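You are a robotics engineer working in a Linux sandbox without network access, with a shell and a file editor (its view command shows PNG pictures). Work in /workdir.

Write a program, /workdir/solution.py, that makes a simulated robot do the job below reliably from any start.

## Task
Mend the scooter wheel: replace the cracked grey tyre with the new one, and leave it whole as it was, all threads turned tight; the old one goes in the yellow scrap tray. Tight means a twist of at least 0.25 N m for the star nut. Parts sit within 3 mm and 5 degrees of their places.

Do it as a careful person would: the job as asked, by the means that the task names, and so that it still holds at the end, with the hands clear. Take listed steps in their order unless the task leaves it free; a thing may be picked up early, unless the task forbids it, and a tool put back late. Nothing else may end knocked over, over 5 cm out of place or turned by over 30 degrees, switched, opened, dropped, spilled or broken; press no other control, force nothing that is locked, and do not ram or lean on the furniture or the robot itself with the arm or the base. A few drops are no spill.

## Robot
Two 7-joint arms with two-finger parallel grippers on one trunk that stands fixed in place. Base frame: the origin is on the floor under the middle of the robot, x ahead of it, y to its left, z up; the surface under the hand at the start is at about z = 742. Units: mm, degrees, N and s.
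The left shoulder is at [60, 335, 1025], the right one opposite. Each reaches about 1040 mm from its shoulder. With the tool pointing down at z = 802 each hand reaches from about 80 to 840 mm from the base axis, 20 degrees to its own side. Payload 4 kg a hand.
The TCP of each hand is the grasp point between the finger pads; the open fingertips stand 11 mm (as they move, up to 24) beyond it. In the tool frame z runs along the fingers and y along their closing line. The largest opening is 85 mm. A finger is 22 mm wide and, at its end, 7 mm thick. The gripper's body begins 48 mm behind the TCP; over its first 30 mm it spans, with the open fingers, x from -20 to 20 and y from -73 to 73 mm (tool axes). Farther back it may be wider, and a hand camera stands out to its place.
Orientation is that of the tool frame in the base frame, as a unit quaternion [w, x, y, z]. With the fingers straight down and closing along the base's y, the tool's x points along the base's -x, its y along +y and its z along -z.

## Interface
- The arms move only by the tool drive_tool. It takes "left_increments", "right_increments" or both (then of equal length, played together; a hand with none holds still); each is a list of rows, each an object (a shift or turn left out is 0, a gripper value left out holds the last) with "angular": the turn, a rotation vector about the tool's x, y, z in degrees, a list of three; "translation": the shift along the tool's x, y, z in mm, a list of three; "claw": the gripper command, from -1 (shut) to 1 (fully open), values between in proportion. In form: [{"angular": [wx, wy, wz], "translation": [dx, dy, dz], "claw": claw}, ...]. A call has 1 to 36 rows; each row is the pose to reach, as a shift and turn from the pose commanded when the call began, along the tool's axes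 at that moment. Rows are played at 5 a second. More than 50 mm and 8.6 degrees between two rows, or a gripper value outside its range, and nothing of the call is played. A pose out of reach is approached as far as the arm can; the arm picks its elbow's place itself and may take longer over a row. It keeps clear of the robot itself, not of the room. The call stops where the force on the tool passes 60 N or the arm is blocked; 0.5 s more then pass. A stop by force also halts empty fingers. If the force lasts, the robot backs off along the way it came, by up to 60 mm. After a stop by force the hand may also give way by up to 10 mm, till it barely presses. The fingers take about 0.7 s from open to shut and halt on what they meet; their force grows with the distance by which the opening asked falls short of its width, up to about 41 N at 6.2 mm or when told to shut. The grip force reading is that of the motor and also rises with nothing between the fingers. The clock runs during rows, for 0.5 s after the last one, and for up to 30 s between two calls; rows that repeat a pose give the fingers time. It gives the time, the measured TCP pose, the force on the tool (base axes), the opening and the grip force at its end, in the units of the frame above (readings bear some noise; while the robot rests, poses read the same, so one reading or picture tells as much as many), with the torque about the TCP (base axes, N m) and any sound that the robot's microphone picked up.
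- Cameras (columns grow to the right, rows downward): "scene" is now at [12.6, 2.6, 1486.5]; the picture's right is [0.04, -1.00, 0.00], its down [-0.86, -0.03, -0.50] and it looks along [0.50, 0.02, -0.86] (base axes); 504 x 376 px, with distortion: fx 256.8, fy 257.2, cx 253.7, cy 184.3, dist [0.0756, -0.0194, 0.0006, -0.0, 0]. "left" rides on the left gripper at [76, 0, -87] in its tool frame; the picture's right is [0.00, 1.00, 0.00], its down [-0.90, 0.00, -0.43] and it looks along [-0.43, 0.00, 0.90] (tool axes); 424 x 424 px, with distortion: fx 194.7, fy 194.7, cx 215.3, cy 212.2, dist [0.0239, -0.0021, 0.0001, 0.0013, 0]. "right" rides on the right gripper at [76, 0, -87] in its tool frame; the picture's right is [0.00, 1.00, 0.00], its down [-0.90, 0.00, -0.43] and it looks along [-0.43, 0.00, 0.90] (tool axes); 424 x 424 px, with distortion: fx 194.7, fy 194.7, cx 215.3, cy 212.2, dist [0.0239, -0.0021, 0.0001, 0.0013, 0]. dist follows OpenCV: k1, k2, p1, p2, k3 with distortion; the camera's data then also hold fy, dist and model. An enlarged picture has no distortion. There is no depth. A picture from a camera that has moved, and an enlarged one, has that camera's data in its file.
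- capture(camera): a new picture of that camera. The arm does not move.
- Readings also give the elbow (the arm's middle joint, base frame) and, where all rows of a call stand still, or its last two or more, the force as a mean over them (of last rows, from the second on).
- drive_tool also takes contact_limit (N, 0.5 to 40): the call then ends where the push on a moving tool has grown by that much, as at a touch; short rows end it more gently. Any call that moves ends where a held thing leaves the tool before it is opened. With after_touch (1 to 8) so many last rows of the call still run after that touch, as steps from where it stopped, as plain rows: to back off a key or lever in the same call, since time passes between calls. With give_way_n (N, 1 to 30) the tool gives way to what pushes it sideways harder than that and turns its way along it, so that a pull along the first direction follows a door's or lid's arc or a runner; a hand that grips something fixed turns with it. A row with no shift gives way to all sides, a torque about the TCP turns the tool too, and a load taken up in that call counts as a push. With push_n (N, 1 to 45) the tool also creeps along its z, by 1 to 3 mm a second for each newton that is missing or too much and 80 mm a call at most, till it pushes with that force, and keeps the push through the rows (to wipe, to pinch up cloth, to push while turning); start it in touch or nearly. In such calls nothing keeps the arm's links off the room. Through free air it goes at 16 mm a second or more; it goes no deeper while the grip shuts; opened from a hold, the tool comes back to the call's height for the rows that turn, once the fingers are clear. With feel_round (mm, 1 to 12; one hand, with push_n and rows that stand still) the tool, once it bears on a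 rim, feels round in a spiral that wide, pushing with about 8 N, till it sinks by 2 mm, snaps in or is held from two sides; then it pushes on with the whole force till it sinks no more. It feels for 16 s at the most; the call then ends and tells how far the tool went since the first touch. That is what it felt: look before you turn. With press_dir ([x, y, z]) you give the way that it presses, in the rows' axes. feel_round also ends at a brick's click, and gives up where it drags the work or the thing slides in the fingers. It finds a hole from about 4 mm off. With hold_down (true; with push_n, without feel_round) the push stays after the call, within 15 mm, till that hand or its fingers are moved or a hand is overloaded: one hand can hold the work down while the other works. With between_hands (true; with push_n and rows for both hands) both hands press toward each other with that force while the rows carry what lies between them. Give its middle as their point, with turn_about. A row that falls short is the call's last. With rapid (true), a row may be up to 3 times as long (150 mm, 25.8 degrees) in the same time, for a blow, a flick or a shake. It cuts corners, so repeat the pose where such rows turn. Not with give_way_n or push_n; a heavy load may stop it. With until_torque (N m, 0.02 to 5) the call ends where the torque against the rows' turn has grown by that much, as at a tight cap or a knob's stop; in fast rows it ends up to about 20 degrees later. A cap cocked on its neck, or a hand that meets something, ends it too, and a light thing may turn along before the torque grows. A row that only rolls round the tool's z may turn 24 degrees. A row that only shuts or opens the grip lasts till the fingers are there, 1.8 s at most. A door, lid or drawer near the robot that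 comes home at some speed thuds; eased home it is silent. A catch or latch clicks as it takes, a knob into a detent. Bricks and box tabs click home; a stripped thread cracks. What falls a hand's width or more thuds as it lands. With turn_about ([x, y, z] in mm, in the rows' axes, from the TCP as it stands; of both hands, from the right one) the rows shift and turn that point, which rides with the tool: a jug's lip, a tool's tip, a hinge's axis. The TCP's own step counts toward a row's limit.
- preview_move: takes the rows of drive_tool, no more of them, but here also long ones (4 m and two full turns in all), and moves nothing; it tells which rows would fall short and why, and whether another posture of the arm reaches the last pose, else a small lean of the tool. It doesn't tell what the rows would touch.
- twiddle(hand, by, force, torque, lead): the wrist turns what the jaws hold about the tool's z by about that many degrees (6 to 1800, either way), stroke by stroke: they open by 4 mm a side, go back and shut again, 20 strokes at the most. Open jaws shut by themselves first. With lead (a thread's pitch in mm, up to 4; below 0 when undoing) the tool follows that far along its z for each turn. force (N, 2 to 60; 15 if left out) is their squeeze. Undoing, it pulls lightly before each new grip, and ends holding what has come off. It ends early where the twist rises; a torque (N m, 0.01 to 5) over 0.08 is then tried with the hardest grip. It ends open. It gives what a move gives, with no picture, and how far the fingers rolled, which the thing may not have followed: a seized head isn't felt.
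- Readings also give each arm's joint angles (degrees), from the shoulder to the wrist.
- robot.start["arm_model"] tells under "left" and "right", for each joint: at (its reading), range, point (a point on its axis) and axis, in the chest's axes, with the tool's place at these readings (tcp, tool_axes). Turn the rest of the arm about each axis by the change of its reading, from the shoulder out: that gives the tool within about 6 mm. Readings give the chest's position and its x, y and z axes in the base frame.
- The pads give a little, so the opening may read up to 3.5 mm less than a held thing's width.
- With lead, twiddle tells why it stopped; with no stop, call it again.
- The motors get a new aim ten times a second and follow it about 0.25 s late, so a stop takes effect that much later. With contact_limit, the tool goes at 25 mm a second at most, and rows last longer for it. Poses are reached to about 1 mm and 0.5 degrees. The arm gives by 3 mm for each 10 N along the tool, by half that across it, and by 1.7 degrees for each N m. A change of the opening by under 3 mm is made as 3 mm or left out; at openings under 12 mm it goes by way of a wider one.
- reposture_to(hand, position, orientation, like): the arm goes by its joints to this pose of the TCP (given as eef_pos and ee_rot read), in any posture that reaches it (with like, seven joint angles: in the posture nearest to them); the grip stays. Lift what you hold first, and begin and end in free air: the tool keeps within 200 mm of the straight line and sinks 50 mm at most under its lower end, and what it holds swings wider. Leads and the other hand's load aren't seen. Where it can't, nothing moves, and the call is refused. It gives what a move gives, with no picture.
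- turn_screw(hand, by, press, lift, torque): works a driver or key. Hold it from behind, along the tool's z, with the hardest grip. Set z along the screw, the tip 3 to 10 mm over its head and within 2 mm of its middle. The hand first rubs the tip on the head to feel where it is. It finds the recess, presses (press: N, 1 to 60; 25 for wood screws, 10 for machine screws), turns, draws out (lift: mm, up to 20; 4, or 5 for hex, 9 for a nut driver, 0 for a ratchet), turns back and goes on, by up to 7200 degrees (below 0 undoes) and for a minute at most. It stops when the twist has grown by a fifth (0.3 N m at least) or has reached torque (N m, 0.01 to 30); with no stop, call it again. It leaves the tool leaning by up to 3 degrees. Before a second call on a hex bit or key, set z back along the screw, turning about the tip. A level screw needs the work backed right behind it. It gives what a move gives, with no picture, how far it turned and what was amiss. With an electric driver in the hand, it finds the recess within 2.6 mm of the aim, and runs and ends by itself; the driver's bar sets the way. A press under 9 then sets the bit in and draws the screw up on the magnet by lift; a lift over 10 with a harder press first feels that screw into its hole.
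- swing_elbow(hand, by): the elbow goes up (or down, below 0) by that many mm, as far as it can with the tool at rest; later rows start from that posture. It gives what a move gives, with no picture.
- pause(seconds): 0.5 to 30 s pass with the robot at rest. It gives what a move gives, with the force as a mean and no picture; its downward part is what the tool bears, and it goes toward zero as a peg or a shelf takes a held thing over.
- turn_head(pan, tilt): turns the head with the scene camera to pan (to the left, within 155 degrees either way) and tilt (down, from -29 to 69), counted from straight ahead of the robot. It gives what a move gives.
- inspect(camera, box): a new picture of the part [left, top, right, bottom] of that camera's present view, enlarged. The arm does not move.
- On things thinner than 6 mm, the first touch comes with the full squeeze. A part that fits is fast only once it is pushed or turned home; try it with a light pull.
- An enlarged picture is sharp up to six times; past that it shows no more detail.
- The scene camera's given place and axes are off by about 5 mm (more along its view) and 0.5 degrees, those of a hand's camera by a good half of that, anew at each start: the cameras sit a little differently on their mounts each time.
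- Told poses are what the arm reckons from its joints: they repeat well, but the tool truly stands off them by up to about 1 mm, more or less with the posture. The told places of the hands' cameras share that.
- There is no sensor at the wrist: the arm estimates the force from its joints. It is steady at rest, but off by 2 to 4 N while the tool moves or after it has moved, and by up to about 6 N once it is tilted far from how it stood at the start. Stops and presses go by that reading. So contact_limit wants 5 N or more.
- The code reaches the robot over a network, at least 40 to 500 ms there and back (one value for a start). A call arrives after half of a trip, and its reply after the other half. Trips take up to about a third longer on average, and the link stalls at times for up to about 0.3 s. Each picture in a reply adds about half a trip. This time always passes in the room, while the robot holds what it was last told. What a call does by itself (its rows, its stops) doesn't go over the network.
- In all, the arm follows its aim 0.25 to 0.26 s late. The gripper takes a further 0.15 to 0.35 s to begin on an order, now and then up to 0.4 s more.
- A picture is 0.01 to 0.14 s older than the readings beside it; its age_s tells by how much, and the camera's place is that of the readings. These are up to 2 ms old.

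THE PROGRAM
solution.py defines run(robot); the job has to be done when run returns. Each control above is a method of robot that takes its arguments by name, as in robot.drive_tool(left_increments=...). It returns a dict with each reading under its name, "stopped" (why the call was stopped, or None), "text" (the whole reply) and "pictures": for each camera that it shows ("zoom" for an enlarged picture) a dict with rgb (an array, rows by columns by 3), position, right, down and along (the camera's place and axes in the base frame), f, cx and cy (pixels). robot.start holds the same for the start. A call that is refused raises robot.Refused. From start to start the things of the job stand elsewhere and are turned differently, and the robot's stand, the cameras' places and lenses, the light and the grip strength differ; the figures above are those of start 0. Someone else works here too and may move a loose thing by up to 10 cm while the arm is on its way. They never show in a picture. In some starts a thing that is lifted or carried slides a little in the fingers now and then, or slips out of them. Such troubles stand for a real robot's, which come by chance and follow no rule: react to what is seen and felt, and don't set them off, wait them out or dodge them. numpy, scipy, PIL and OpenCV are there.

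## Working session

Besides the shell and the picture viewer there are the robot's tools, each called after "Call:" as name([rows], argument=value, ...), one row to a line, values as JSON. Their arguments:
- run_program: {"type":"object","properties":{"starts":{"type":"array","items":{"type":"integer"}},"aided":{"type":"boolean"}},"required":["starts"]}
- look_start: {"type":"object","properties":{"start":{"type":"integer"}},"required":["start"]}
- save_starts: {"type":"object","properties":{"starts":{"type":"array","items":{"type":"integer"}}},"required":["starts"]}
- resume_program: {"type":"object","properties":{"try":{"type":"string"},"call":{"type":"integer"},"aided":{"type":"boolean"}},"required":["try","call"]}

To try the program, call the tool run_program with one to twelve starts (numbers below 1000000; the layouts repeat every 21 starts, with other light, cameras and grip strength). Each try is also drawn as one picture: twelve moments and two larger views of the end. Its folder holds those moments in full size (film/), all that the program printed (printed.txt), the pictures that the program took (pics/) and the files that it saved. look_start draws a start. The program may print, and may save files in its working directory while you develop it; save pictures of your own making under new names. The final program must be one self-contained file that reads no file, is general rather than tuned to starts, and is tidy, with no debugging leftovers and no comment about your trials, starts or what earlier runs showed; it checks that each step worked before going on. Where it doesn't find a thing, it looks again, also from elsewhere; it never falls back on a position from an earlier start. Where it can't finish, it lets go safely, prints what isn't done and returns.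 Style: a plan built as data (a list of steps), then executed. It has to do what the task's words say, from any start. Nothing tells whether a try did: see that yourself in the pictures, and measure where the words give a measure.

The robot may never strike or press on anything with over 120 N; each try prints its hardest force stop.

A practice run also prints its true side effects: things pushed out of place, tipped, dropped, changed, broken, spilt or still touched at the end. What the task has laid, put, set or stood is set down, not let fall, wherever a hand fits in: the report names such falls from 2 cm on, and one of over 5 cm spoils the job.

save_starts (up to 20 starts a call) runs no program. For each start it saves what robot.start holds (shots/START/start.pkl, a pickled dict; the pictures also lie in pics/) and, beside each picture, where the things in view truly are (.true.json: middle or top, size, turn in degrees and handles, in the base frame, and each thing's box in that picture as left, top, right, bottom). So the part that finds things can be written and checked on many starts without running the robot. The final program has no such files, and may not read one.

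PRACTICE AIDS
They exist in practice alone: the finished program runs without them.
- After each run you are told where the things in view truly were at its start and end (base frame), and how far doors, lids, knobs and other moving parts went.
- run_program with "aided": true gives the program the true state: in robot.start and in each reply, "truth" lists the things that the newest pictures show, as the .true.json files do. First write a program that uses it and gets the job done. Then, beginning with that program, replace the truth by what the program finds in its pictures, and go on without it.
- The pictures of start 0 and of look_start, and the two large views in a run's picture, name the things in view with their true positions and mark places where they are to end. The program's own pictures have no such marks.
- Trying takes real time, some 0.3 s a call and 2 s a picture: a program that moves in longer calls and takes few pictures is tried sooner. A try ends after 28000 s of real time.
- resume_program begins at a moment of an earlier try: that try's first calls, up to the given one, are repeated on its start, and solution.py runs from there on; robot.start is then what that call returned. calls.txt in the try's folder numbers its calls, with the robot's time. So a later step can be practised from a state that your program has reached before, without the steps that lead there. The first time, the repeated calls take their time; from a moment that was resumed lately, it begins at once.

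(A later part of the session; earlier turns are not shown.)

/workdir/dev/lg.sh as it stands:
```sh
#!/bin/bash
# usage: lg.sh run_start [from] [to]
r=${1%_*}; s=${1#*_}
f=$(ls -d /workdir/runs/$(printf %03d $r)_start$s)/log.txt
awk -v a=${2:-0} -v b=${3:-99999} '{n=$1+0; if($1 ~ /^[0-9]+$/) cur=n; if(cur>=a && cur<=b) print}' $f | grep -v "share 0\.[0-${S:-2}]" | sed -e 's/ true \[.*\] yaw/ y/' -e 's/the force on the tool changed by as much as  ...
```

```bash
cd /workdir/dev && S=9 W=200 ./lg.sh 29_115 200 234 | grep -v "^  " ; ls /workdir/runs/029_start115 | head -30
```

```text
201 t544 slide_on/line_up/travel l [651.7 26.8 925.9] yaw -17.4 tilt 0.5 F [-2.7 -0.1 -2.6] Tz -0.15 w 38.4 g 32.5 J347 -1 36 -10
203 t545 line_up/steer/move l [651.6 25.7 925.8] yaw -17.4 tilt 0.5 F [-3.2 -0.4 -2.6] Tz -0.19 w 38.4 g 32.7 J347 -1 36 -10
205 t548 slide_on/lower/sink l [651.5 25.9 910.5] yaw -17.4 tilt 0.8 F [-1.7 1.6 -1.6] Tz 0.02 w 38.4 g 33.1 J347 -2 39 -10
206 t552 slide_on/lower/sink l [651.8 25.9 870.6] yaw -17.7 tilt 0.2 F [-1.0 0.6 -2.5] Tz -0.14 w 38.4 g 32.3 J347 -2 44 -10 stopped in row 19: TOUCH
207 t554 slide_on/steer/move l [652.4 25.9 874.6] yaw -17.3 tilt 0.7 F [-3.8 0.4 -1.8] Tz -0.25 w 38.4 g 32.5 J347 -2 42 -10
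208 t556 slide_on/lower/sink l [652.0 26.1 850.3] yaw -17.7 tilt 0.5 F [-7.3 1.3 -0.9] Tz 0.02 w 38.4 g 33.1 J347 -2 45 -10
209 t558 slide_on/lower/sink l [651.9 26.1 845.4] yaw -17.2 tilt 0.2 F [-2.6 2.0 -0.4] Tz -0.07 w 38.4 g 32.3 J347 -1 46 -10 stopped in row 7: TOUCH
210 t559 slide_on/let_go/fingers l [653.4 26.2 845.5] yaw -17.2 tilt 0.2 F [-1.8 -0.2 -0.1] Tz -0.14 w 51.2 g 0.1 J347 -1 45 -10
211 t561 slide_on/let_go/move l [653.0 26.2 875.3] yaw -17.2 tilt 0.2 F [-1.7 1.3 -0.4] Tz -0.16 w 51.2 g 0.1 J347 -1 43 -10
212 t562 locate/hover/travel l [651.7 26.7 906.1] yaw -17.2 tilt 0.3 F [-1.3 0.4 0.1] Tz 0.02 w 51.2 g 0.0 J347 -1 40 -10
213 t563 shift/locate/fingers l [651.7 26.8 906.0] yaw -17.2 tilt 0.3 F [-1.4 0.6 0.3] Tz 0.01 w 85.3 g 0.0 J347 -1 40 -10
##### done: refit the outer rim half
215 t566 locate/hover/travel l [445.8 100.7 793.3] yaw -30.7 tilt 0.1 F [-2.2 0.7 -0.3] Tz -0.01 w 85.3 g 0.0 J347 -5 105 -4
217 t568 take/straddle/fingers l [445.9 100.7 793.2] yaw -30.7 tilt 0.2 F [-2.1 0.7 -0.1] Tz -0.01 w 59.2 g 0.0 J347 -5 105 -4
218 t570 take/straddle/travel l [446.1 101.5 787.4] yaw -20.7 tilt 0.3 F [-2.0 -0.2 1.6] Tz -0.05 w 59.2 g 0.1 J347 -2 105 -12
220 t572 take/straddle/sink l [445.7 101.0 763.5] yaw -20.8 tilt 0.5 F [-2.7 0.1 2.0] Tz 0.0 w 59.2 g 0.0 J347 -2 106 -13
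222 t573 take/straddle/sink l [445.8 101.0 763.6] yaw -20.8 tilt 0.3 F [-1.9 0.5 1.4] Tz 0.06 w 59.2 g 0.0 J347 -2 106 -12
223 t574 shift/take/fingers l [445.4 101.0 763.6] yaw -20.8 tilt 0.2 F [-1.3 0.2 1.3] Tz 0.01 w 32.8 g 33.1 J347 -2 106 -12
224 t576 shift/take l [445.5 101.8 778.4] yaw -20.8 tilt 0.3 F [-1.4 1.3 -1.1] Tz -0.11 w 32.8 g 33.0 J347 -2 105 -12
226 t580 slide_on/line_up/travel l [650.8 26.1 898.5] yaw -17.2 tilt 0.5 F [-1.3 0.6 0.1] Tz -0.07 w 32.8 g 32.7 J347 -1 40 -10
228 t583 slide_on/lower/sink l [651.4 26.1 884.0] yaw -17.8 tilt 0.5 F [-2.5 -0.1 0.0] Tz -0.03 w 32.8 g 32.8 J347 -1 42 -10
229 t585 slide_on/lower/sink l [650.3 25.8 868.3] yaw -17.2 tilt 0.2 F [-1.3 0.5 0.2] Tz -0.08 w 32.8 g 32.1 J347 -1 45 -10
230 t587 slide_on/lower/sink l [650.9 26.0 863.7] yaw -17.7 tilt 0.4 F [-3.7 0.6 6.1] Tz -0.13 w 32.8 g 33.2 J347 -1 44 -10
231 t588 slide_on/let_go/fingers l [650.9 26.0 863.7] yaw -17.7 tilt 0.4 F [-2.7 1.2 1.4] Tz -0.14 w 46.3 g 0.1 J347 -1 44 -10
232 t590 slide_on/let_go/move l [651.5 26.9 889.0] yaw -17.7 tilt 0.7 F [-3.0 0.4 1.3] Tz -0.05 w 46.3 g 0.2 J347 -1 41 -9
233 t590 slide_on/let_go/move l [651.3 26.2 893.8] yaw -17.7 tilt 0.3 F [-2.5 0.8 1.2] Tz -0.14 w 46.3 g 0.0 J347 -1 41 -10
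234 t592 locate/hover/travel l [651.1 26.2 905.8] yaw -17.7 tilt 0.3 F [-2.1 0.4 1.5] Tz -0.11 w 46.3 g 0.2 J347 -1 40 -10
calls.txt
film
film.png
log.txt
pics
printed.txt
solution.py
state_0005.pkl
state_0021.pkl
state_0028.pkl
state_0051.pkl
state_0071.pkl
state_0081.pkl
state_0110.pkl
state_0146.pkl
state_0161.pkl
state_0189.pkl
state_0214.pkl
state_0236.pkl
state_0273.pkl
state_0279.pkl
views.pkl
```

Call:
run_program(starts=[20,201,202,203,204,205,206,207,208,210,211,212])

```text
start 20: the program ran to its end; ended at 847 s after 243 calls; force stops 0; side effects: none; picture: runs/031_start20/film.png
truly, at the start (base frame, mm): new tyre middle [616.0, 315.0, 755.0], turned -84.0 degrees; outer rim half middle [712.0, 74.0, 811.0], turned -88.0 degrees; brake disc middle [712.0, 74.0, 841.0], turned -88.0 degrees; star nut middle [712.0, 74.0, 861.0], turned -88.0 degrees; cracked grey tyre middle [712.0, 74.0, 788.0], turned -88.0 degrees; yellow scrap tray top [716.0, -276.0, 737.0], turned 92.0 degrees
truly, at the end (base frame, mm): new tyre middle [712.0, 74.0, 788.0], turned -105.0 degrees; outer rim half middle [711.0, 74.0, 811.0], turned -88.0 degrees; brake disc middle [712.0, 74.0, 841.0], turned -88.0 degrees; star nut middle [712.0, 74.0, 861.0], turned 33.0 degrees; cracked grey tyre middle [720.0, -274.0, 759.0], turned -112.0 degrees; yellow scrap tray top [716.0, -276.0, 737.0], turned 92.0 degrees

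start 201: the program ran to its end; ended at 804 s after 252 calls; force stops 0; side effects: none; picture: runs/031_start201/film.png
truly, at the start (base frame, mm): new tyre middle [680.0, 234.0, 769.0], turned 75.0 degrees; outer rim half middle [689.0, -99.0, 825.0], turned -93.0 degrees; brake disc middle [689.0, -99.0, 855.0], turned -93.0 degrees; star nut middle [689.0, -99.0, 875.0], turned -93.0 degrees; cracked grey tyre middle [689.0, -99.0, 802.0], turned -93.0 degrees; yellow scrap tray top [661.0, -448.0, 751.0], turned 87.0 degrees
truly, at the end (base frame, mm): inner rim half middle [689.0, -99.0, 790.0], turned -92.0 degrees; new tyre middle [689.0, -99.0, 802.0], turned 56.0 degrees; outer rim half middle [689.0, -99.0, 825.0], turned -93.0 degrees; brake disc middle [690.0, -99.0, 855.0], turned -93.0 degrees; star nut middle [689.0, -99.0, 875.0], turned 16.0 degrees; cracked grey tyre middle [665.0, -449.0, 773.0], turned -119.0 degrees; yellow scrap tray top [661.0, -448.0, 751.0], turned 87.0 degrees

start 202: the program ran to its end; ended at 861 s after 240 calls; force stops 0; side effects: none; picture: runs/031_start202/film.png
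truly, at the start (base frame, mm): new tyre middle [565.0, 411.0, 770.0], turned -56.0 degrees; outer rim half middle [684.0, 57.0, 826.0], turned -87.0 degrees; brake disc middle [684.0, 57.0, 856.0], turned -87.0 degrees; star nut middle [684.0, 57.0, 876.0], turned -87.0 degrees; cracked grey tyre middle [684.0, 57.0, 803.0], turned -87.0 degrees; yellow scrap tray top [693.0, -293.0, 752.0], turned 93.0 degrees; yellow scrap tray middle [693.0, -293.0, 763.0], turned -87.0 degrees
truly, at the end (base frame, mm): new tyre middle [684.0, 57.0, 803.0], turned -95.0 degrees; outer rim half middle [684.0, 58.0, 826.0], turned -87.0 degrees; brake disc middle [684.0, 57.0, 856.0], turned -87.0 degrees; star nut middle [684.0, 57.0, 876.0], turned 31.0 degrees; cracked grey tyre middle [693.0, -289.0, 774.0], turned -113.0 degrees; yellow scrap tray top [693.0, -293.0, 752.0], turned 93.0 degrees

start 203: the program ran to its end; ended at 894 s after 268 calls; force stops 0; side effects: none; picture: runs/031_start203/film.png
truly, at the start (base frame, mm): new tyre middle [747.0, 159.0, 754.0], turned -61.0 degrees; outer rim half middle [711.0, -225.0, 810.0], turned -103.0 degrees; brake disc middle [711.0, -225.0, 840.0], turned -103.0 degrees; star nut middle [711.0, -225.0, 860.0], turned -103.0 degrees; cracked grey tyre middle [711.0, -225.0, 787.0], turned -103.0 degrees; yellow scrap tray top [625.0, -564.0, 736.0], turned 77.0 degrees
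truly, at the end (base frame, mm): inner rim half middle [712.0, -225.0, 775.0], turned -102.0 degrees; new tyre middle [712.0, -225.0, 787.0], turned -111.0 degrees; outer rim half middle [712.0, -225.0, 810.0], turned -103.0 degrees; brake disc middle [711.0, -224.0, 840.0], turned -102.0 degrees; star nut middle [711.0, -225.0, 860.0], turned 7.0 degrees; cracked grey tyre middle [626.0, -565.0, 758.0], turned -139.0 degrees; yellow scrap tray top [625.0, -564.0, 736.0], turned 77.0 degrees

start 204: the program ran to its end; ended at 858 s after 256 calls; force stops 0; side effects: none; picture: runs/031_start204/film.png
truly, at the start (base frame, mm): new tyre middle [621.0, 177.0, 771.0], turned 61.0 degrees; outer rim half middle [694.0, -142.0, 827.0], turned -93.0 degrees; brake disc middle [694.0, -142.0, 857.0], turned -93.0 degrees; star nut middle [694.0, -142.0, 877.0], turned -93.0 degrees; cracked grey tyre middle [694.0, -142.0, 804.0], turned -93.0 degrees; yellow scrap tray top [663.0, -490.0, 753.0], turned 87.0 degrees
truly, at the end (base frame, mm): new tyre middle [694.0, -141.0, 804.0], turned 31.0 degrees; outer rim half middle [694.0, -141.0, 827.0], turned -94.0 degrees; brake disc middle [694.0, -141.0, 857.0], turned -93.0 degrees; star nut middle [694.0, -142.0, 877.0], turned 12.0 degrees; cracked grey tyre middle [663.0, -488.0, 775.0], turned -124.0 degrees; yellow scrap tray top [663.0, -490.0, 753.0], turned 87.0 degrees
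@106 trouble (put the cracked tyre in the scrap tray): stopped in row 9 (right hand): the held thing left the tool;

start 205: the program ran to its end; ended at 764 s after 231 calls; force stops 0; side effects: none; picture: runs/031_start205/film.png
truly, at the start (base frame, mm): new tyre middle [694.0, 174.0, 759.0], turned -52.0 degrees; outer rim half middle [718.0, -134.0, 814.0], turned -98.0 degrees; brake disc middle [718.0, -134.0, 845.0], turned -98.0 degrees; star nut middle [718.0, -134.0, 865.0], turned -98.0 degrees; cracked grey tyre middle [718.0, -134.0, 792.0], turned -98.0 degrees; yellow scrap tray top [660.0, -480.0, 741.0], turned 82.0 degrees
truly, at the end (base frame, mm): new tyre middle [718.0, -134.0, 792.0], turned -81.0 degrees; outer rim half middle [719.0, -134.0, 814.0], turned -98.0 degrees; brake disc middle [719.0, -134.0, 845.0], turned -98.0 degrees; star nut middle [718.0, -134.0, 865.0], turned 7.0 degrees; cracked grey tyre middle [662.0, -479.0, 763.0], turned -128.0 degrees; yellow scrap tray top [660.0, -480.0, 741.0], turned 82.0 degrees

start 206: the program ran to its end; ended at 826 s after 264 calls; force stops 0; side effects: none; picture: runs/031_start206/film.png
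truly, at the start (base frame, mm): new tyre middle [511.0, 468.0, 753.0], turned -25.0 degrees; outer rim half middle [697.0, 149.0, 809.0], turned -81.0 degrees; brake disc middle [697.0, 149.0, 839.0], turned -81.0 degrees; star nut middle [697.0, 149.0, 859.0], turned -81.0 degrees; cracked grey tyre middle [697.0, 149.0, 786.0], turned -81.0 degrees; yellow scrap tray top [745.0, -198.0, 735.0], turned 99.0 degrees
truly, at the end (base frame, mm): new tyre middle [698.0, 149.0, 786.0], turned -56.0 degrees; outer rim half middle [697.0, 149.0, 809.0], turned -80.0 degrees; brake disc middle [698.0, 149.0, 839.0], turned -81.0 degrees; star nut middle [697.0, 149.0, 859.0], turned 41.0 degrees; cracked grey tyre middle [751.0, -197.0, 757.0], turned -114.0 degrees; yellow scrap tray top [745.0, -198.0, 735.0], turned 99.0 degrees

start 207: the program ran to its end; ended at 856 s after 251 calls; force stops 0; side effects: none; picture: runs/031_start207/film.png
truly, at the start (base frame, mm): new tyre middle [513.0, 364.0, 759.0], turned 167.0 degrees; outer rim half middle [663.0, -42.0, 814.0], turned -87.0 degrees; brake disc middle [663.0, -42.0, 845.0], turned -87.0 degrees; star nut middle [663.0, -42.0, 865.0], turned -87.0 degrees; cracked grey tyre middle [663.0, -42.0, 792.0], turned -87.0 degrees; yellow scrap tray top [669.0, -392.0, 741.0], turned 93.0 degrees
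truly, at the end (base frame, mm): inner rim half middle [662.0, -42.0, 779.0], turned -85.0 degrees; new tyre middle [663.0, -42.0, 792.0], turned 137.0 degrees; outer rim half middle [662.0, -42.0, 814.0], turned -87.0 degrees; brake disc middle [663.0, -42.0, 845.0], turned -88.0 degrees; star nut middle [663.0, -42.0, 865.0], turned 16.0 degrees; cracked grey tyre middle [671.0, -390.0, 763.0], turned -123.0 degrees; yellow scrap tray top [669.0, -392.0, 741.0], turned 93.0 degrees

start 208: the program ran to its end; ended at 876 s after 268 calls; force stops 0; side effects: none; picture: runs/031_start208/film.png
truly, at the start (base frame, mm): new tyre middle [592.0, 346.0, 757.0], turned 108.0 degrees; outer rim half middle [709.0, 64.0, 812.0], turned -87.0 degrees; brake disc middle [709.0, 64.0, 843.0], turned -87.0 degrees; star nut middle [709.0, 64.0, 863.0], turned -87.0 degrees; cracked grey tyre middle [709.0, 64.0, 790.0], turned -87.0 degrees; yellow scrap tray top [720.0, -286.0, 739.0], turned 93.0 degrees
truly, at the end (base frame, mm): new tyre middle [709.0, 64.0, 790.0], turned 86.0 degrees; outer rim half middle [709.0, 64.0, 812.0], turned -86.0 degrees; brake disc middle [710.0, 64.0, 843.0], turned -87.0 degrees; star nut middle [709.0, 64.0, 863.0], turned 30.0 degrees; cracked grey tyre middle [719.0, -282.0, 761.0], turned -113.0 degrees; yellow scrap tray top [720.0, -286.0, 739.0], turned 93.0 degrees

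start 210: the program ran to its end; ended at 878 s after 241 calls; force stops 0; side effects: none; picture: runs/031_start210/film.png
truly, at the start (base frame, mm): new tyre middle [521.0, 294.0, 764.0], turned -161.0 degrees; outer rim half middle [660.0, 45.0, 820.0], turned -87.0 degrees; brake disc middle [660.0, 45.0, 850.0], turned -87.0 degrees; star nut middle [660.0, 45.0, 870.0], turned -87.0 degrees; cracked grey tyre middle [660.0, 45.0, 797.0], turned -87.0 degrees; yellow scrap tray top [669.0, -305.0, 746.0], turned 93.0 degrees; yellow scrap tray middle [669.0, -305.0, 757.0], turned -87.0 degrees
truly, at the end (base frame, mm): new tyre middle [660.0, 45.0, 797.0], turned 175.0 degrees; outer rim half middle [660.0, 45.0, 820.0], turned -87.0 degrees; brake disc middle [660.0, 45.0, 850.0], turned -87.0 degrees; star nut middle [660.0, 45.0, 870.0], turned 31.0 degrees; cracked grey tyre middle [671.0, -304.0, 768.0], turned -114.0 degrees; yellow scrap tray top [669.0, -305.0, 746.0], turned 93.0 degrees

start 211: the program ran to its end; ended at 790 s after 237 calls; force stops 0; side effects: none; picture: runs/031_start211/film.png
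truly, at the start (base frame, mm): new tyre middle [727.0, 113.0, 768.0], turned -109.0 degrees; outer rim half middle [710.0, -143.0, 823.0], turned -96.0 degrees; brake disc middle [710.0, -143.0, 854.0], turned -96.0 degrees; star nut middle [710.0, -143.0, 874.0], turned -96.0 degrees; cracked grey tyre middle [710.0, -143.0, 801.0], turned -96.0 degrees; yellow scrap tray top [662.0, -490.0, 750.0], turned 84.0 degrees
truly, at the end (base frame, mm): new tyre middle [711.0, -143.0, 801.0], turned -122.0 degrees; outer rim half middle [711.0, -143.0, 823.0], turned -96.0 degrees; brake disc middle [711.0, -143.0, 854.0], turned -96.0 degrees; star nut middle [710.0, -143.0, 874.0], turned 7.0 degrees; cracked grey tyre middle [666.0, -488.0, 772.0], turned -126.0 degrees; yellow scrap tray top [662.0, -490.0, 750.0], turned 84.0 degrees

start 212: the program ran to its end; ended at 793 s after 230 calls; force stops 0; side effects: none; picture: runs/031_start212/film.png
truly, at the start (base frame, mm): new tyre middle [509.0, 434.0, 766.0], turned 106.0 degrees; outer rim half middle [665.0, 174.0, 822.0], turned -85.0 degrees; brake disc middle [665.0, 174.0, 852.0], turned -85.0 degrees; star nut middle [665.0, 174.0, 872.0], turned -85.0 degrees; cracked grey tyre middle [665.0, 174.0, 799.0], turned -85.0 degrees; yellow scrap tray top [685.0, -175.0, 748.0], turned 95.0 degrees
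truly, at the end (base frame, mm): new tyre middle [665.0, 174.0, 799.0], turned 76.0 degrees; outer rim half middle [665.0, 174.0, 822.0], turned -85.0 degrees; brake disc middle [665.0, 174.0, 852.0], turned -85.0 degrees; star nut middle [665.0, 174.0, 872.0], turned -139.0 degrees; cracked grey tyre middle [683.0, -174.0, 770.0], turned -109.0 degrees; yellow scrap tray top [685.0, -175.0, 748.0], turned 95.0 degrees
```

```bash
cd /workdir/runs && for s in 20 201 202 203 204 205 206 207 208 210 211 212; do echo == $s; grep "tighten/twiddle" 031_start$s/log.txt | tail -1 | cut -c1-520; done; grep -c "slide_on/lower/sink" 031_*/log.txt
```

```text
== 20
232 t830 tighten/twiddle l [711.9, 73.2, 878.8] yaw -82.9 tilt 0.4 F [-0.3, -0.1, -0.6] Tz 0.15 w 62.0 g 0.1 J347 -6 22 60 fingers rolled: 321.0 strokes: 4 stopped: the twist at the wrist rose to the torque asked for
== 201
241 t790 tighten/twiddle r [689.8, -99.4, 889.5] yaw -55.5 tilt 0.1 F [0.5, -1.8, 1.0] Tz 0.03 w 63.6 g 0.0 J347 10 40 -72 fingers rolled: 307.0 strokes: 4 stopped: the twist at the wrist rose to the torque asked for
== 202
229 t843 tighten/twiddle l [683.4, 55.6, 889.3] yaw -86.8 tilt 0.2 F [-0.1, 0.6, 0.6] Tz 0.11 w 61.4 g 0.0 J347 -10 34 60 fingers rolled: 296.0 strokes: 4 stopped: the twist at the wrist rose to the torque asked for
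== 203
257 t878 tighten/twiddle r [710.9, -223.4, 875.9] yaw -51.2 tilt 0.7 F [-1.1, 0.2, -0.1] Tz 0.11 w 64.0 g 0.1 J347 10 47 -57 fingers rolled: 295.0 strokes: 4 stopped: the twist at the wrist rose to the torque asked for
== 204
245 t841 tighten/twiddle r [694.7, -142.0, 891.6] yaw -44.0 tilt 0.2 F [2.4, 0.3, -0.6] Tz 0.04 w 63.2 g 0.0 J347 8 43 -57 fingers rolled: 296.0 strokes: 4 stopped: the twist at the wrist rose to the torque asked for
== 205
220 t750 tighten/twiddle r [717.9, -134.1, 879.5] yaw -45.0 tilt 0.3 F [-1.6, -1.2, -0.1] Tz 0.0 w 64.1 g 0.2 J347 7 34 -59 fingers rolled: 296.0 strokes: 4 stopped: the twist at the wrist rose to the torque asked for
== 206
253 t812 tighten/twiddle l [696.3, 148.0, 878.1] yaw -80.9 tilt 0.7 F [-0.6, -0.4, -0.4] Tz -0.03 w 62.4 g 0.2 J347 -11 44 60 fingers rolled: 296.0 strokes: 4 stopped: the twist at the wrist rose to the torque asked for
== 207
240 t840 tighten/twiddle r [663.5, -41.5, 879.4] yaw -35.9 tilt 0.2 F [-0.5, -0.3, -1.4] Tz -0.04 w 63.9 g 0.0 J347 7 42 -59 fingers rolled: 296.0 strokes: 4 stopped: the twist at the wrist rose to the torque asked for
== 208
257 t859 tighten/twiddle l [709.1, 63.7, 876.8] yaw -88.5 tilt 0.3 F [1.5, 0.7, 0.1] Tz 0.01 w 61.7 g 0.1 J347 -6 24 65 fingers rolled: 321.0 strokes: 4 stopped: the twist at the wrist rose to the torque asked for
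== 210
230 t859 tighten/twiddle l [659.9, 44.5, 885.3] yaw -89.6 tilt 0.9 F [0.2, 1.1, 0.1] Tz -0.03 w 62.0 g 0.1 J347 -12 42 59 fingers rolled: 296.0 strokes: 4 stopped: the twist at the wrist rose to the torque asked for
== 211
226 t775 tighten/twiddle r [710.3, -143.1, 889.0] yaw -45.0 tilt 0.2 F [0.4, 1.3, 0.1] Tz 0.0 w 63.2 g 0.0 J347 8 38 -58 fingers rolled: 296.0 strokes: 4 stopped: the twist at the wrist rose to the torque asked for
== 212
219 t776 tighten/twiddle l [664.3, 173.8, 889.7] yaw -77.4 tilt 0.5 F [0.0, 0.5, -0.9] Tz 0.08 w 62.4 g 0.1 J347 -13 56 57 fingers rolled: 295.0 strokes: 4 stopped: the twist at the wrist rose to the torque asked for
031_start20/log.txt:13
031_start201/log.txt:9
031_start202/log.txt:9
031_start203/log.txt:9
031_start204/log.txt:9
031_start205/log.txt:9
031_start206/log.txt:9
031_start207/log.txt:13
031_start208/log.txt:14
031_start210/log.txt:9
031_start211/log.txt:9
031_start212/log.txt:9
```

View /workdir/runs/031_start20/film.png

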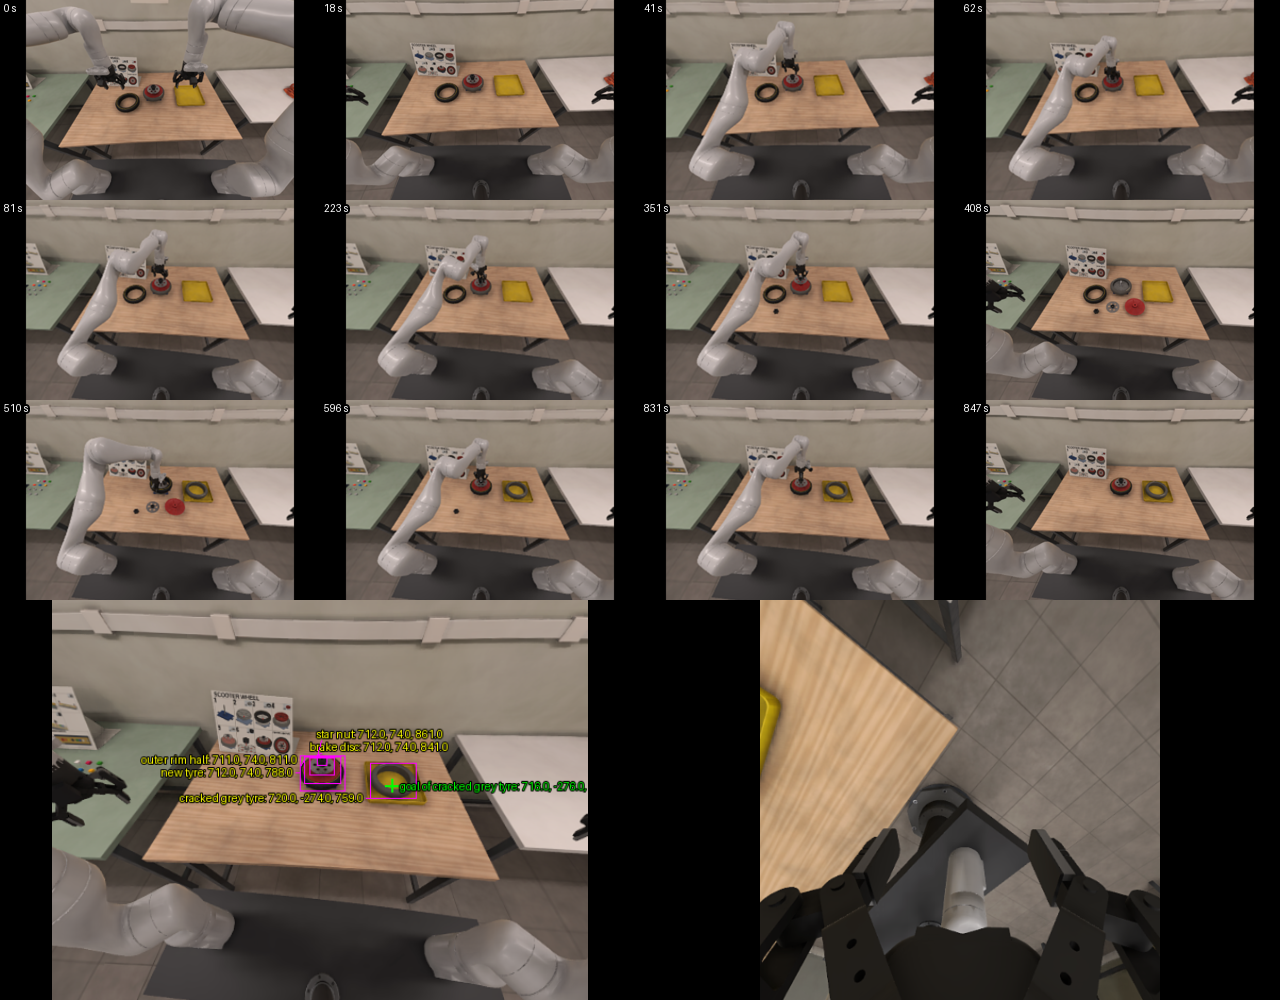

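```bash
cd /workdir/runs && for s in 20 207 208 201 203; do echo == $s; awk '/done: fit the new tyre/,/done: refit the outer/' 031_start$s/log.txt | grep -E "slide_on|line_up|check_hold" | sed -e 's/the force on the tool changed by as much as was asked/TOUCH/' -e 's/, / /g' -e 's/J347.*stopped/ stopped/' | cut -c1-170; done
```

```text
== 20
    165 take/check_hold/glance outer rim half [507.76 -66.53 747.96] yaw -47.9 tilt 0.2 share 0.94 
166 t546 slide_on/line_up/travel l [711.7 73.6 922.7] yaw -12.5 tilt 0.2 F [-0.1 -0.2 -4.9] Tz 0.04 w 38.8 g 41.6 J347 -1 14 -9
    167 line_up/check_hold/glance outer rim half [711.43  73.95 868.25] yaw -27.8 tilt 0.4 share 0.96 
168 t550 slide_on/lower/sink l [712.0 73.5 905.9] yaw -12.5 tilt 0.5 F [0.2 -2.3 -3.7] Tz 0.16 w 38.8 g 41.4 J347 -1 16 -9
169 t554 slide_on/lower/sink l [712.2 73.4 867.4] yaw -12.5 tilt 0.2 F [-0.6 -0.2 -3.6] Tz -0.17 w 38.8 g 41.4  stopped in row 19 (left hand): TOUCH
170 t556 slide_on/lower/sink l [712.8 73.2 871.7] yaw -12.5 tilt 0.4 F [-1.5 -1.0 -4.8] Tz 0.06 w 38.8 g 41.6 J347 -1 24 -9
171 t558 slide_on/lower/sink l [712.3 73.4 867.8] yaw -12.6 tilt 0.5 F [-4.5 0.8 -4.1] Tz -0.04 w 38.8 g 41.5  stopped in row 6 (left hand): TOUCH
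172 t560 slide_on/lower/sink l [712.5 73.0 871.7] yaw -12.6 tilt 0.5 F [-0.5 -0.7 -6.2] Tz -0.03 w 38.8 g 41.3 J347 -1 24 -9
173 t562 slide_on/lower/sink l [711.2 73.4 846.9] yaw -12.6 tilt 0.2 F [4.4 -2.1 -1.5] Tz 0.22 w 38.8 g 41.7 J347 -1 29 -9
174 t565 slide_on/lower/sink l [711.1 73.2 841.7] yaw -12.5 tilt 0.1 F [0.5 -0.7 -1.1] Tz 0.13 w 38.8 g 41.0  stopped in row 7 (left hand): TOUCH
175 t566 slide_on/let_go/fingers l [710.1 73.2 842.0] yaw -12.5 tilt 0.1 F [0.5 -0.4 0.3] Tz 0.12 w 52.4 g 0.2 J347 -1 30 -9
176 t568 slide_on/let_go/move l [710.3 73.5 871.2] yaw -12.5 tilt 0.1 F [0.4 -1.0 -1.2] Tz 0.09 w 52.4 g 0.0 J347 -1 26 -9
== 207
    166 take/check_hold/glance outer rim half [ 444.62 -155.44  751.77] yaw -29.0 tilt 0.2 share 0.96 
167 t556 slide_on/line_up/travel r [664.6 -41.6 924.0] yaw 17.1 tilt 0.3 F [-1.3 -0.6 -2.2] Tz -0.21 w 38.4 g 38.8 J347 6 35 -6
    168 line_up/check_hold/glance outer rim half [663.91 -41.99 869.85] yaw -28.0 tilt 0.3 share 0.98 
169 t558 line_up/steer/move r [663.6 -40.6 924.6] yaw 17.1 tilt 0.3 F [-0.4 -0.1 -3.8] Tz -0.05 w 38.4 g 38.9 J347 6 35 -6
    170 line_up/check_hold/glance outer rim half [662.91 -40.73 870.77] yaw -27.9 tilt 0.3 share 0.97 
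171 t559 line_up/steer/move r [664.7 -41.1 924.8] yaw 17.6 tilt 0.5 F [-1.5 -0.6 -3.9] Tz -0.18 w 38.4 g 38.8 J347 6 36 -6
    172 line_up/check_hold/glance outer rim half [664.38 -40.98 871.11] yaw -27.5 tilt 0.4 share 0.97 
173 t561 line_up/steer/move r [663.1 -41.4 925.1] yaw 17.1 tilt 0.1 F [-0.2 -1.1 -3.7] Tz -0.13 w 38.4 g 39.2 J347 6 36 -6
    174 line_up/check_hold/glance outer rim half [662.87 -41.46 871.68] yaw -28.0 tilt 0.2 share 0.98 
175 t563 line_up/steer/move r [664.3 -41.3 925.3] yaw 17.6 tilt 0.5 F [-0.4 -1.0 -3.8] Tz -0.21 w 38.4 g 39.2 J347 6 36 -6
176 t566 slide_on/lower/sink r [664.2 -40.6 909.4] yaw 17.2 tilt 0.4 F [-1.0 -0.3 -2.9] Tz -0.04 w 38.4 g 38.7 J347 6 37 -6
177 t570 slide_on/lower/sink r [663.9 -40.8 871.3] yaw 17.2 tilt 0.1 F [-1.1 -1.4 -3.2] Tz 0.03 w 38.4 g 38.5  stopped in row 18 (right hand): TOUCH
178 t572 slide_on/lower/sink r [664.6 -41.2 875.0] yaw 17.2 tilt 0.3 F [-5.4 -1.7 -4.3] Tz -0.32 w 38.4 g 38.4 J347 6 41 -6
179 t574 slide_on/lower/sink r [664.8 -41.4 871.1] yaw 17.2 tilt 0.3 F [-4.8 -2.2 -3.2] Tz -0.02 w 38.4 g 38.4  stopped in row 7 (right hand): TOUCH
180 t575 slide_on/lower/sink r [663.4 -41.0 875.2] yaw 17.6 tilt 0.3 F [0.1 -0.8 -3.9] Tz -0.1 w 38.4 g 38.4 J347 6 43 -6
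181 t578 slide_on/lower/sink r [663.9 -40.9 850.9] yaw 17.5 tilt 0.3 F [3.3 -0.4 -0.5] Tz 0.03 w 38.4 g 39.0 J347 6 45 -6
182 t580 slide_on/lower/sink r [663.1 -41.2 845.0] yaw 17.5 tilt 0.3 F [-0.3 -1.8 0.7] Tz 0.08 w 38.4 g 38.8  stopped in row 8 (right hand): TOUCH
183 t581 slide_on/let_go/fingers r [662.2 -41.1 845.5] yaw 17.5 tilt 0.4 F [0.3 -0.1 0.1] Tz -0.16 w 51.1 g 0.1 J347 5 45 -6
184 t583 slide_on/let_go/move r [662.9 -41.2 876.1] yaw 17.5 tilt 0.4 F [-0.6 -1.4 -2.6] Tz -0.14 w 51.1 g 0.1 J347 6 42 -6
== 208
    168 take/check_hold/glance outer rim half [495.07 -61.13 748.74] yaw -46.4 tilt 0.3 share 0.95 
169 t547 slide_on/line_up/travel l [709.7 64.0 922.9] yaw -11.4 tilt 0.3 F [-1.5 -1.4 -1.5] Tz -0.09 w 38.8 g 40.6 J347 -1 10 -11
    170 line_up/check_hold/glance outer rim half [709.88  63.99 868.59] yaw -26.6 tilt 0.0 share 0.94 
171 t548 line_up/steer/move l [709.1 64.1 924.1] yaw -10.9 tilt 0.3 F [-1.3 -0.7 -1.4] Tz -0.18 w 38.8 g 41.0 J347 -1 10 -11
    172 line_up/check_hold/glance outer rim half [709.54  64.09 869.59] yaw -26.1 tilt 0.1 share 0.95 
173 t552 slide_on/lower/sink l [708.8 64.7 907.7] yaw -10.9 tilt 0.3 F [0.8 -1.0 -2.3] Tz 0.06 w 38.8 g 40.6 J347 -1 17 -12
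174 t556 slide_on/lower/sink l [709.2 64.5 868.9] yaw -11.3 tilt 0.4 F [-0.5 -1.4 -2.5] Tz -0.12 w 38.4 g 40.5  stopped in row 19 (left hand): TOUCH
175 t558 slide_on/lower/sink l [709.5 64.0 873.2] yaw -11.2 tilt 0.5 F [-3.6 0.3 -2.5] Tz -0.24 w 38.4 g 40.8 J347 -1 23 -11
176 t560 slide_on/lower/sink l [709.3 64.0 849.4] yaw -11.2 tilt 0.5 F [-7.2 -0.4 0.7] Tz 0.02 w 38.4 g 40.5 J347 -1 26 -11
177 t562 slide_on/lower/sink l [709.5 64.2 847.4] yaw -11.1 tilt 0.3 F [-2.0 -1.1 -3.0] Tz -0.05 w 38.4 g 41.1  stopped in row 3 (left hand): TOUCH
178 t563 slide_on/let_go/fingers l [711.7 64.1 848.3] yaw -10.9 tilt 0.6 F [0.6 -0.4 0.1] Tz -0.11 w 51.1 g 0.1 J347 -1 27 -12
179 t564 slide_on/let_go/move l [711.9 64.3 878.0] yaw -10.8 tilt 0.6 F [0.6 0.1 0.0] Tz -0.04 w 51.1 g 0.1 J347 -1 23 -12
    191 take/check_hold/glance outer rim half [710.39  64.29 804.71] yaw -26.1 tilt 0.6 share 0.67 
    191 check_hold/glance/find outer rim half [709.35  64.74 803.59] yaw 33.7 tilt 0.4 share 0.89 
    191 check_hold/glance/find outer rim half [709.35  64.74 803.58] yaw 33.7 tilt 0.4 share 0.89 
192 t584 line_up/steer/move l [713.5 63.7 928.9] yaw -11.2 tilt 0.9 F [0.6 -0.7 -2.0] Tz -0.08 w 38.4 g 41.0 J347 -1 10 -11
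    193 line_up/check_hold/glance outer rim half [709.96  63.8  869.16] yaw -26.3 tilt 0.3 share 0.96 
194 t586 line_up/steer/move l [712.5 63.6 928.7] yaw -11.8 tilt 1.4 F [0.3 -1.3 -2.2] Tz -0.06 w 38.4 g 40.9 J347 -1 15 -10
    195 line_up/check_hold/glance outer rim half [709.33  64.27 869.21] yaw -26.7 tilt 0.7 share 0.94 
196 t589 slide_on/lower/sink l [713.4 63.9 912.9] yaw -11.8 tilt 1.3 F [-1.3 -2.3 -1.6] Tz -0.02 w 38.4 g 40.2 J347 -1 18 -10
197 t594 slide_on/lower/sink l [713.7 63.4 851.7] yaw -11.4 tilt 0.5 F [0.2 -0.4 -3.1] Tz -0.12 w 38.4 g 41.2 J347 -1 26 -11
198 t596 slide_on/lower/sink l [713.7 63.1 848.3] yaw -11.3 tilt 1.0 F [0.3 -1.5 3.5] Tz -0.02 w 38.4 g 40.9 J347 -1 29 -11
199 t598 slide_on/let_go/fingers l [713.7 63.2 848.5] yaw -11.4 tilt 1.0 F [0.6 -0.5 0.5] Tz -0.05 w 51.1 g 0.0 J347 -1 29 -11
200 t599 slide_on/let_go/move l [712.5 63.8 874.0] yaw -11.4 tilt 1.0 F [-0.1 -2.2 0.6] Tz -0.14 w 51.1 g 0.1 J347 -1 26 -11
201 t600 slide_on/let_go/move l [712.8 63.6 879.1] yaw -11.4 tilt 1.0 F [0.9 -2.2 -0.4] Tz -0.1 w 51.1 g 0.0 J347 -1 25 -11
== 201
    174 take/check_hold/glance outer rim half [ 450.76 -210.05  761.8 ] yaw 24.3 tilt 0.1 share 0.95 
175 t526 slide_on/line_up/travel r [690.2 -98.6 937.7] yaw 11.9 tilt 0.4 F [0.9 -2.1 -3.0] Tz -0.06 w 38.4 g 28.7 J347 6 32 -6
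    176 line_up/check_hold/glance outer rim half [689.56 -98.58 883.18] yaw 27.1 tilt 0.2 share 0.96 
177 t528 line_up/steer/move r [691.4 -98.9 936.8] yaw 12.0 tilt 0.3 F [0.4 -1.6 -2.5] Tz -0.09 w 38.4 g 28.8 J347 6 31 -6
    178 line_up/check_hold/glance outer rim half [690.43 -99.11 882.34] yaw 27.1 tilt 0.3 share 0.96 
179 t531 slide_on/lower/sink r [690.8 -99.6 921.6] yaw 12.0 tilt 0.3 F [0.0 -2.3 -2.6] Tz 0.03 w 38.4 g 28.6 J347 6 34 -6
180 t535 slide_on/lower/sink r [690.8 -99.2 861.9] yaw 11.9 tilt 0.3 F [2.0 -1.6 0.5] Tz 0.05 w 38.4 g 28.8 J347 6 42 -6
181 t538 slide_on/lower/sink r [689.9 -99.2 856.5] yaw 11.9 tilt 0.4 F [0.0 -2.1 -1.0] Tz 0.07 w 38.4 g 29.3  stopped in row 7 (right hand): TOUCH
182 t539 slide_on/let_go/fingers r [689.9 -99.1 856.7] yaw 11.9 tilt 0.4 F [-1.1 -2.0 1.1] Tz 0.05 w 51.2 g 0.0 J347 6 42 -6
183 t540 slide_on/let_go/move r [689.8 -99.8 886.3] yaw 11.9 tilt 0.4 F [0.6 -1.2 -1.8] Tz -0.22 w 51.2 g 0.1 J347 6 39 -6
== 203
    188 take/check_hold/glance outer rim half [ 466.98 -263.41  747.37] yaw 17.7 tilt 0.1 share 0.95 
189 t595 slide_on/line_up/travel r [710.7 -223.5 921.2] yaw 2.7 tilt 0.1 F [0.4 -0.8 -3.0] Tz 0.0 w 38.4 g 34.6 J347 9 40 -4
    190 line_up/check_hold/glance outer rim half [ 710.72 -223.13  866.87] yaw 17.7 tilt 0.3 share 0.96 
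191 t596 line_up/steer/move r [711.6 -223.1 921.6] yaw 2.7 tilt 0.5 F [0.9 -0.1 -2.8] Tz -0.12 w 38.4 g 34.8 J347 9 40 -4
    192 line_up/check_hold/glance outer rim half [ 711.82 -223.07  867.07] yaw 17.7 tilt 0.2 share 0.96 
193 t600 slide_on/lower/sink r [711.3 -223.4 906.2] yaw 2.3 tilt 0.1 F [-1.4 0.1 -2.2] Tz 0.07 w 38.4 g 33.9 J347 9 42 -4
194 t605 slide_on/lower/sink r [712.0 -224.1 846.0] yaw 2.7 tilt 0.1 F [-0.3 -0.1 -0.5] Tz 0.05 w 38.4 g 34.6 J347 11 48 -2
195 t607 slide_on/lower/sink r [712.0 -224.0 841.7] yaw 2.7 tilt 0.4 F [0.3 -0.6 0.7] Tz -0.04 w 38.4 g 35.4  stopped in row 7 (right hand): TOUCH
196 t609 slide_on/let_go/fingers r [712.0 -224.0 841.9] yaw 2.7 tilt 0.4 F [-1.2 -0.9 2.5] Tz -0.05 w 51.2 g 0.1 J347 11 48 -2
197 t610 slide_on/let_go/move r [711.7 -223.8 871.7] yaw 2.7 tilt 0.4 F [0.0 -0.4 1.4] Tz -0.05 w 51.2 g 0.1 J347 11 46 -2
```

```bash
cd /workdir/dev && S=2 W=200 ./lg.sh 31_208 176 205; grep -m3 "calibrate" ../runs/031_start208/log.txt | cut -c1-200
```

```text
176 t560 slide_on/lower/sink l [709.3 64.0 849.4] yaw -11.2 tilt 0.5 F [-7.2 -0.4 0.7] Tz 0.02 w 38.4 g 40.5 J347 -1 26 -11
177 t562 slide_on/lower/sink l [709.5 64.2 847.4] yaw -11.1 tilt 0.3 F [-2.0 -1.1 -3.0] Tz -0.05 w 38.4 g 41.1 J347 -1 27 -11 stopped in row 3: TOUCH
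178 t563 slide_on/let_go/fingers l [711.7 64.1 848.3] yaw -10.9 tilt 0.6 F [0.6 -0.4 0.1] Tz -0.11 w 51.1 g 0.1 J347 -1 27 -12
179 t564 slide_on/let_go/move l [711.9 64.3 878.0] yaw -10.8 tilt 0.6 F [0.6 0.1 0.0] Tz -0.04 w 51.1 g 0.1 J347 -1 23 -12
180 t566 locate/hover/travel l [690.9 71.4 903.6] yaw -10.8 tilt 0.2 F [1.3 -2.5 1.0] Tz 0.04 w 51.1 g 0.0 J347 -1 32 -12
181 t568 shift/locate/fingers l [691.0 71.4 903.8] yaw -10.8 tilt 0.2 F [1.4 -2.5 1.0] Tz 0.04 w 85.2 g 0.0 J347 -1 32 -12
    182 shift/locate/glance outer rim half [709.08  64.61 790.82] yaw -26.3 tilt 2.0 share 0.78 
    182 locate/glance/find outer rim half [711.21  63.93 794.61] yaw 33.9 tilt 0.9 share 0.83 
    182 locate/glance/find outer rim half [711.06  64.26 794.54] yaw 33.8 tilt 0.6 share 0.82 
183 t570 take/straddle/fingers l [691.0 71.4 903.8] yaw -10.8 tilt 0.2 F [1.4 -2.5 1.0] Tz 0.03 w 65.1 g 0.1 J347 -1 32 -12
184 t572 take/straddle/travel l [711.0 65.1 872.8] yaw -11.4 tilt 0.8 F [0.1 0.0 2.2] Tz -0.09 w 65.1 g 0.0 J347 -1 23 -11
    185 take/straddle/glance outer rim half [711.6   64.07 794.42] yaw -26.3 tilt 1.9 share 0.74 
    185 straddle/glance/find outer rim half [713.92  63.79 795.39] yaw 33.7 tilt 0.5 share 0.86 
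    185 straddle/glance/find outer rim half [712.1   63.78 793.21] yaw 33.9 tilt 0.6 share 0.83 
186 t574 take/straddle/sink l [713.7 63.9 850.1] yaw -11.4 tilt 0.5 F [0.1 -1.2 1.4] Tz -0.15 w 65.1 g 0.0 J347 -1 26 -11
    187 take/straddle/glance outer rim half [713.75  63.48 794.46] yaw -26.4 tilt 0.5 share 0.84 
188 t576 take/straddle/sink l [713.6 63.9 847.8] yaw -11.4 tilt 0.3 F [0.3 -1.0 1.4] Tz -0.12 w 65.1 g 0.1 J347 -1 26 -11
189 t578 shift/take/fingers l [713.5 63.7 848.1] yaw -11.2 tilt 0.4 F [0.5 -1.1 1.5] Tz -0.11 w 38.4 g 40.4 J347 -1 26 -11
190 t580 shift/take l [713.0 63.7 862.5] yaw -11.2 tilt 0.4 F [1.0 -1.8 -1.2] Tz -0.14 w 38.4 g 41.0 J347 -1 24 -11
    191 take/check_hold/glance outer rim half [710.39  64.29 804.71] yaw -26.1 tilt 0.6 share 0.67 
    191 check_hold/glance/find outer rim half [709.35  64.74 803.59] yaw 33.7 tilt 0.4 share 0.89 
    191 check_hold/glance/find outer rim half [709.35  64.74 803.58] yaw 33.7 tilt 0.4 share 0.89 
192 t584 line_up/steer/move l [713.5 63.7 928.9] yaw -11.2 tilt 0.9 F [0.6 -0.7 -2.0] Tz -0.08 w 38.4 g 41.0 J347 -1 10 -11
    193 line_up/check_hold/glance outer rim half [709.96  63.8  869.16] yaw -26.3 tilt 0.3 share 0.96 
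194 t586 line_up/steer/move l [712.5 63.6 928.7] yaw -11.8 tilt 1.4 F [0.3 -1.3 -2.2] Tz -0.06 w 38.4 g 40.9 J347 -1 15 -10
    195 line_up/check_hold/glance outer rim half [709.33  64.27 869.21] yaw -26.7 tilt 0.7 share 0.94 
196 t589 slide_on/lower/sink l [713.4 63.9 912.9] yaw -11.8 tilt 1.3 F [-1.3 -2.3 -1.6] Tz -0.02 w 38.4 g 40.2 J347 -1 18 -10
197 t594 slide_on/lower/sink l [713.7 63.4 851.7] yaw -11.4 tilt 0.5 F [0.2 -0.4 -3.1] Tz -0.12 w 38.4 g 41.2 J347 -1 26 -11
198 t596 slide_on/lower/sink l [713.7 63.1 848.3] yaw -11.3 tilt 1.0 F [0.3 -1.5 3.5] Tz -0.02 w 38.4 g 40.9 J347 -1 29 -11
199 t598 slide_on/let_go/fingers l [713.7 63.2 848.5] yaw -11.4 tilt 1.0 F [0.6 -0.5 0.5] Tz -0.05 w 51.1 g 0.0 J347 -1 29 -11
200 t599 slide_on/let_go/move l [712.5 63.8 874.0] yaw -11.4 tilt 1.0 F [-0.1 -2.2 0.6] Tz -0.14 w 51.1 g 0.1 J347 -1 26 -11
201 t600 slide_on/let_go/move l [712.8 63.6 879.1] yaw -11.4 tilt 1.0 F [0.9 -2.2 -0.4] Tz -0.1 w 51.1 g 0.0 J347 -1 25 -11
202 t602 locate/hover/travel l [691.2 71.3 903.7] yaw -11.4 tilt 0.4 F [0.6 -1.4 0.3] Tz -0.01 w 51.1 g 0.0 J347 -1 33 -11
203 t603 shift/locate/fingers l [691.3 71.3 903.6] yaw -11.4 tilt 0.4 F [1.0 -1.8 0.7] Tz 0.0 w 85.2 g 0.1 J347 -1 32 -11
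    204 shift/locate/glance outer rim half [709.52  64.15 789.98] yaw -26.3 tilt 0.7 share 0.88 
##### done: refit the outer rim half
205 t607 locate/hover/travel l [510.3 140.5 790.4] yaw -23.1 tilt 0.3 F [-0.2 -1.0 1.0] Tz -0.08 w 85.2 g 0.1 J347 -4 97 -4
    15 measure_wheel/calibrate brake disc [709.25  64.39 834.22] yaw -26.6 tilt 0.0 share 0.72 
    17 measure_wheel/calibrate brake disc [709.25  64.39 834.22] yaw -26.6 tilt 0.0 share 0.74 
    19 measure_wheel/calibrate brake disc [709.25  64.39 834.22] yaw -26.6 tilt 0.0 share 0.74 
```

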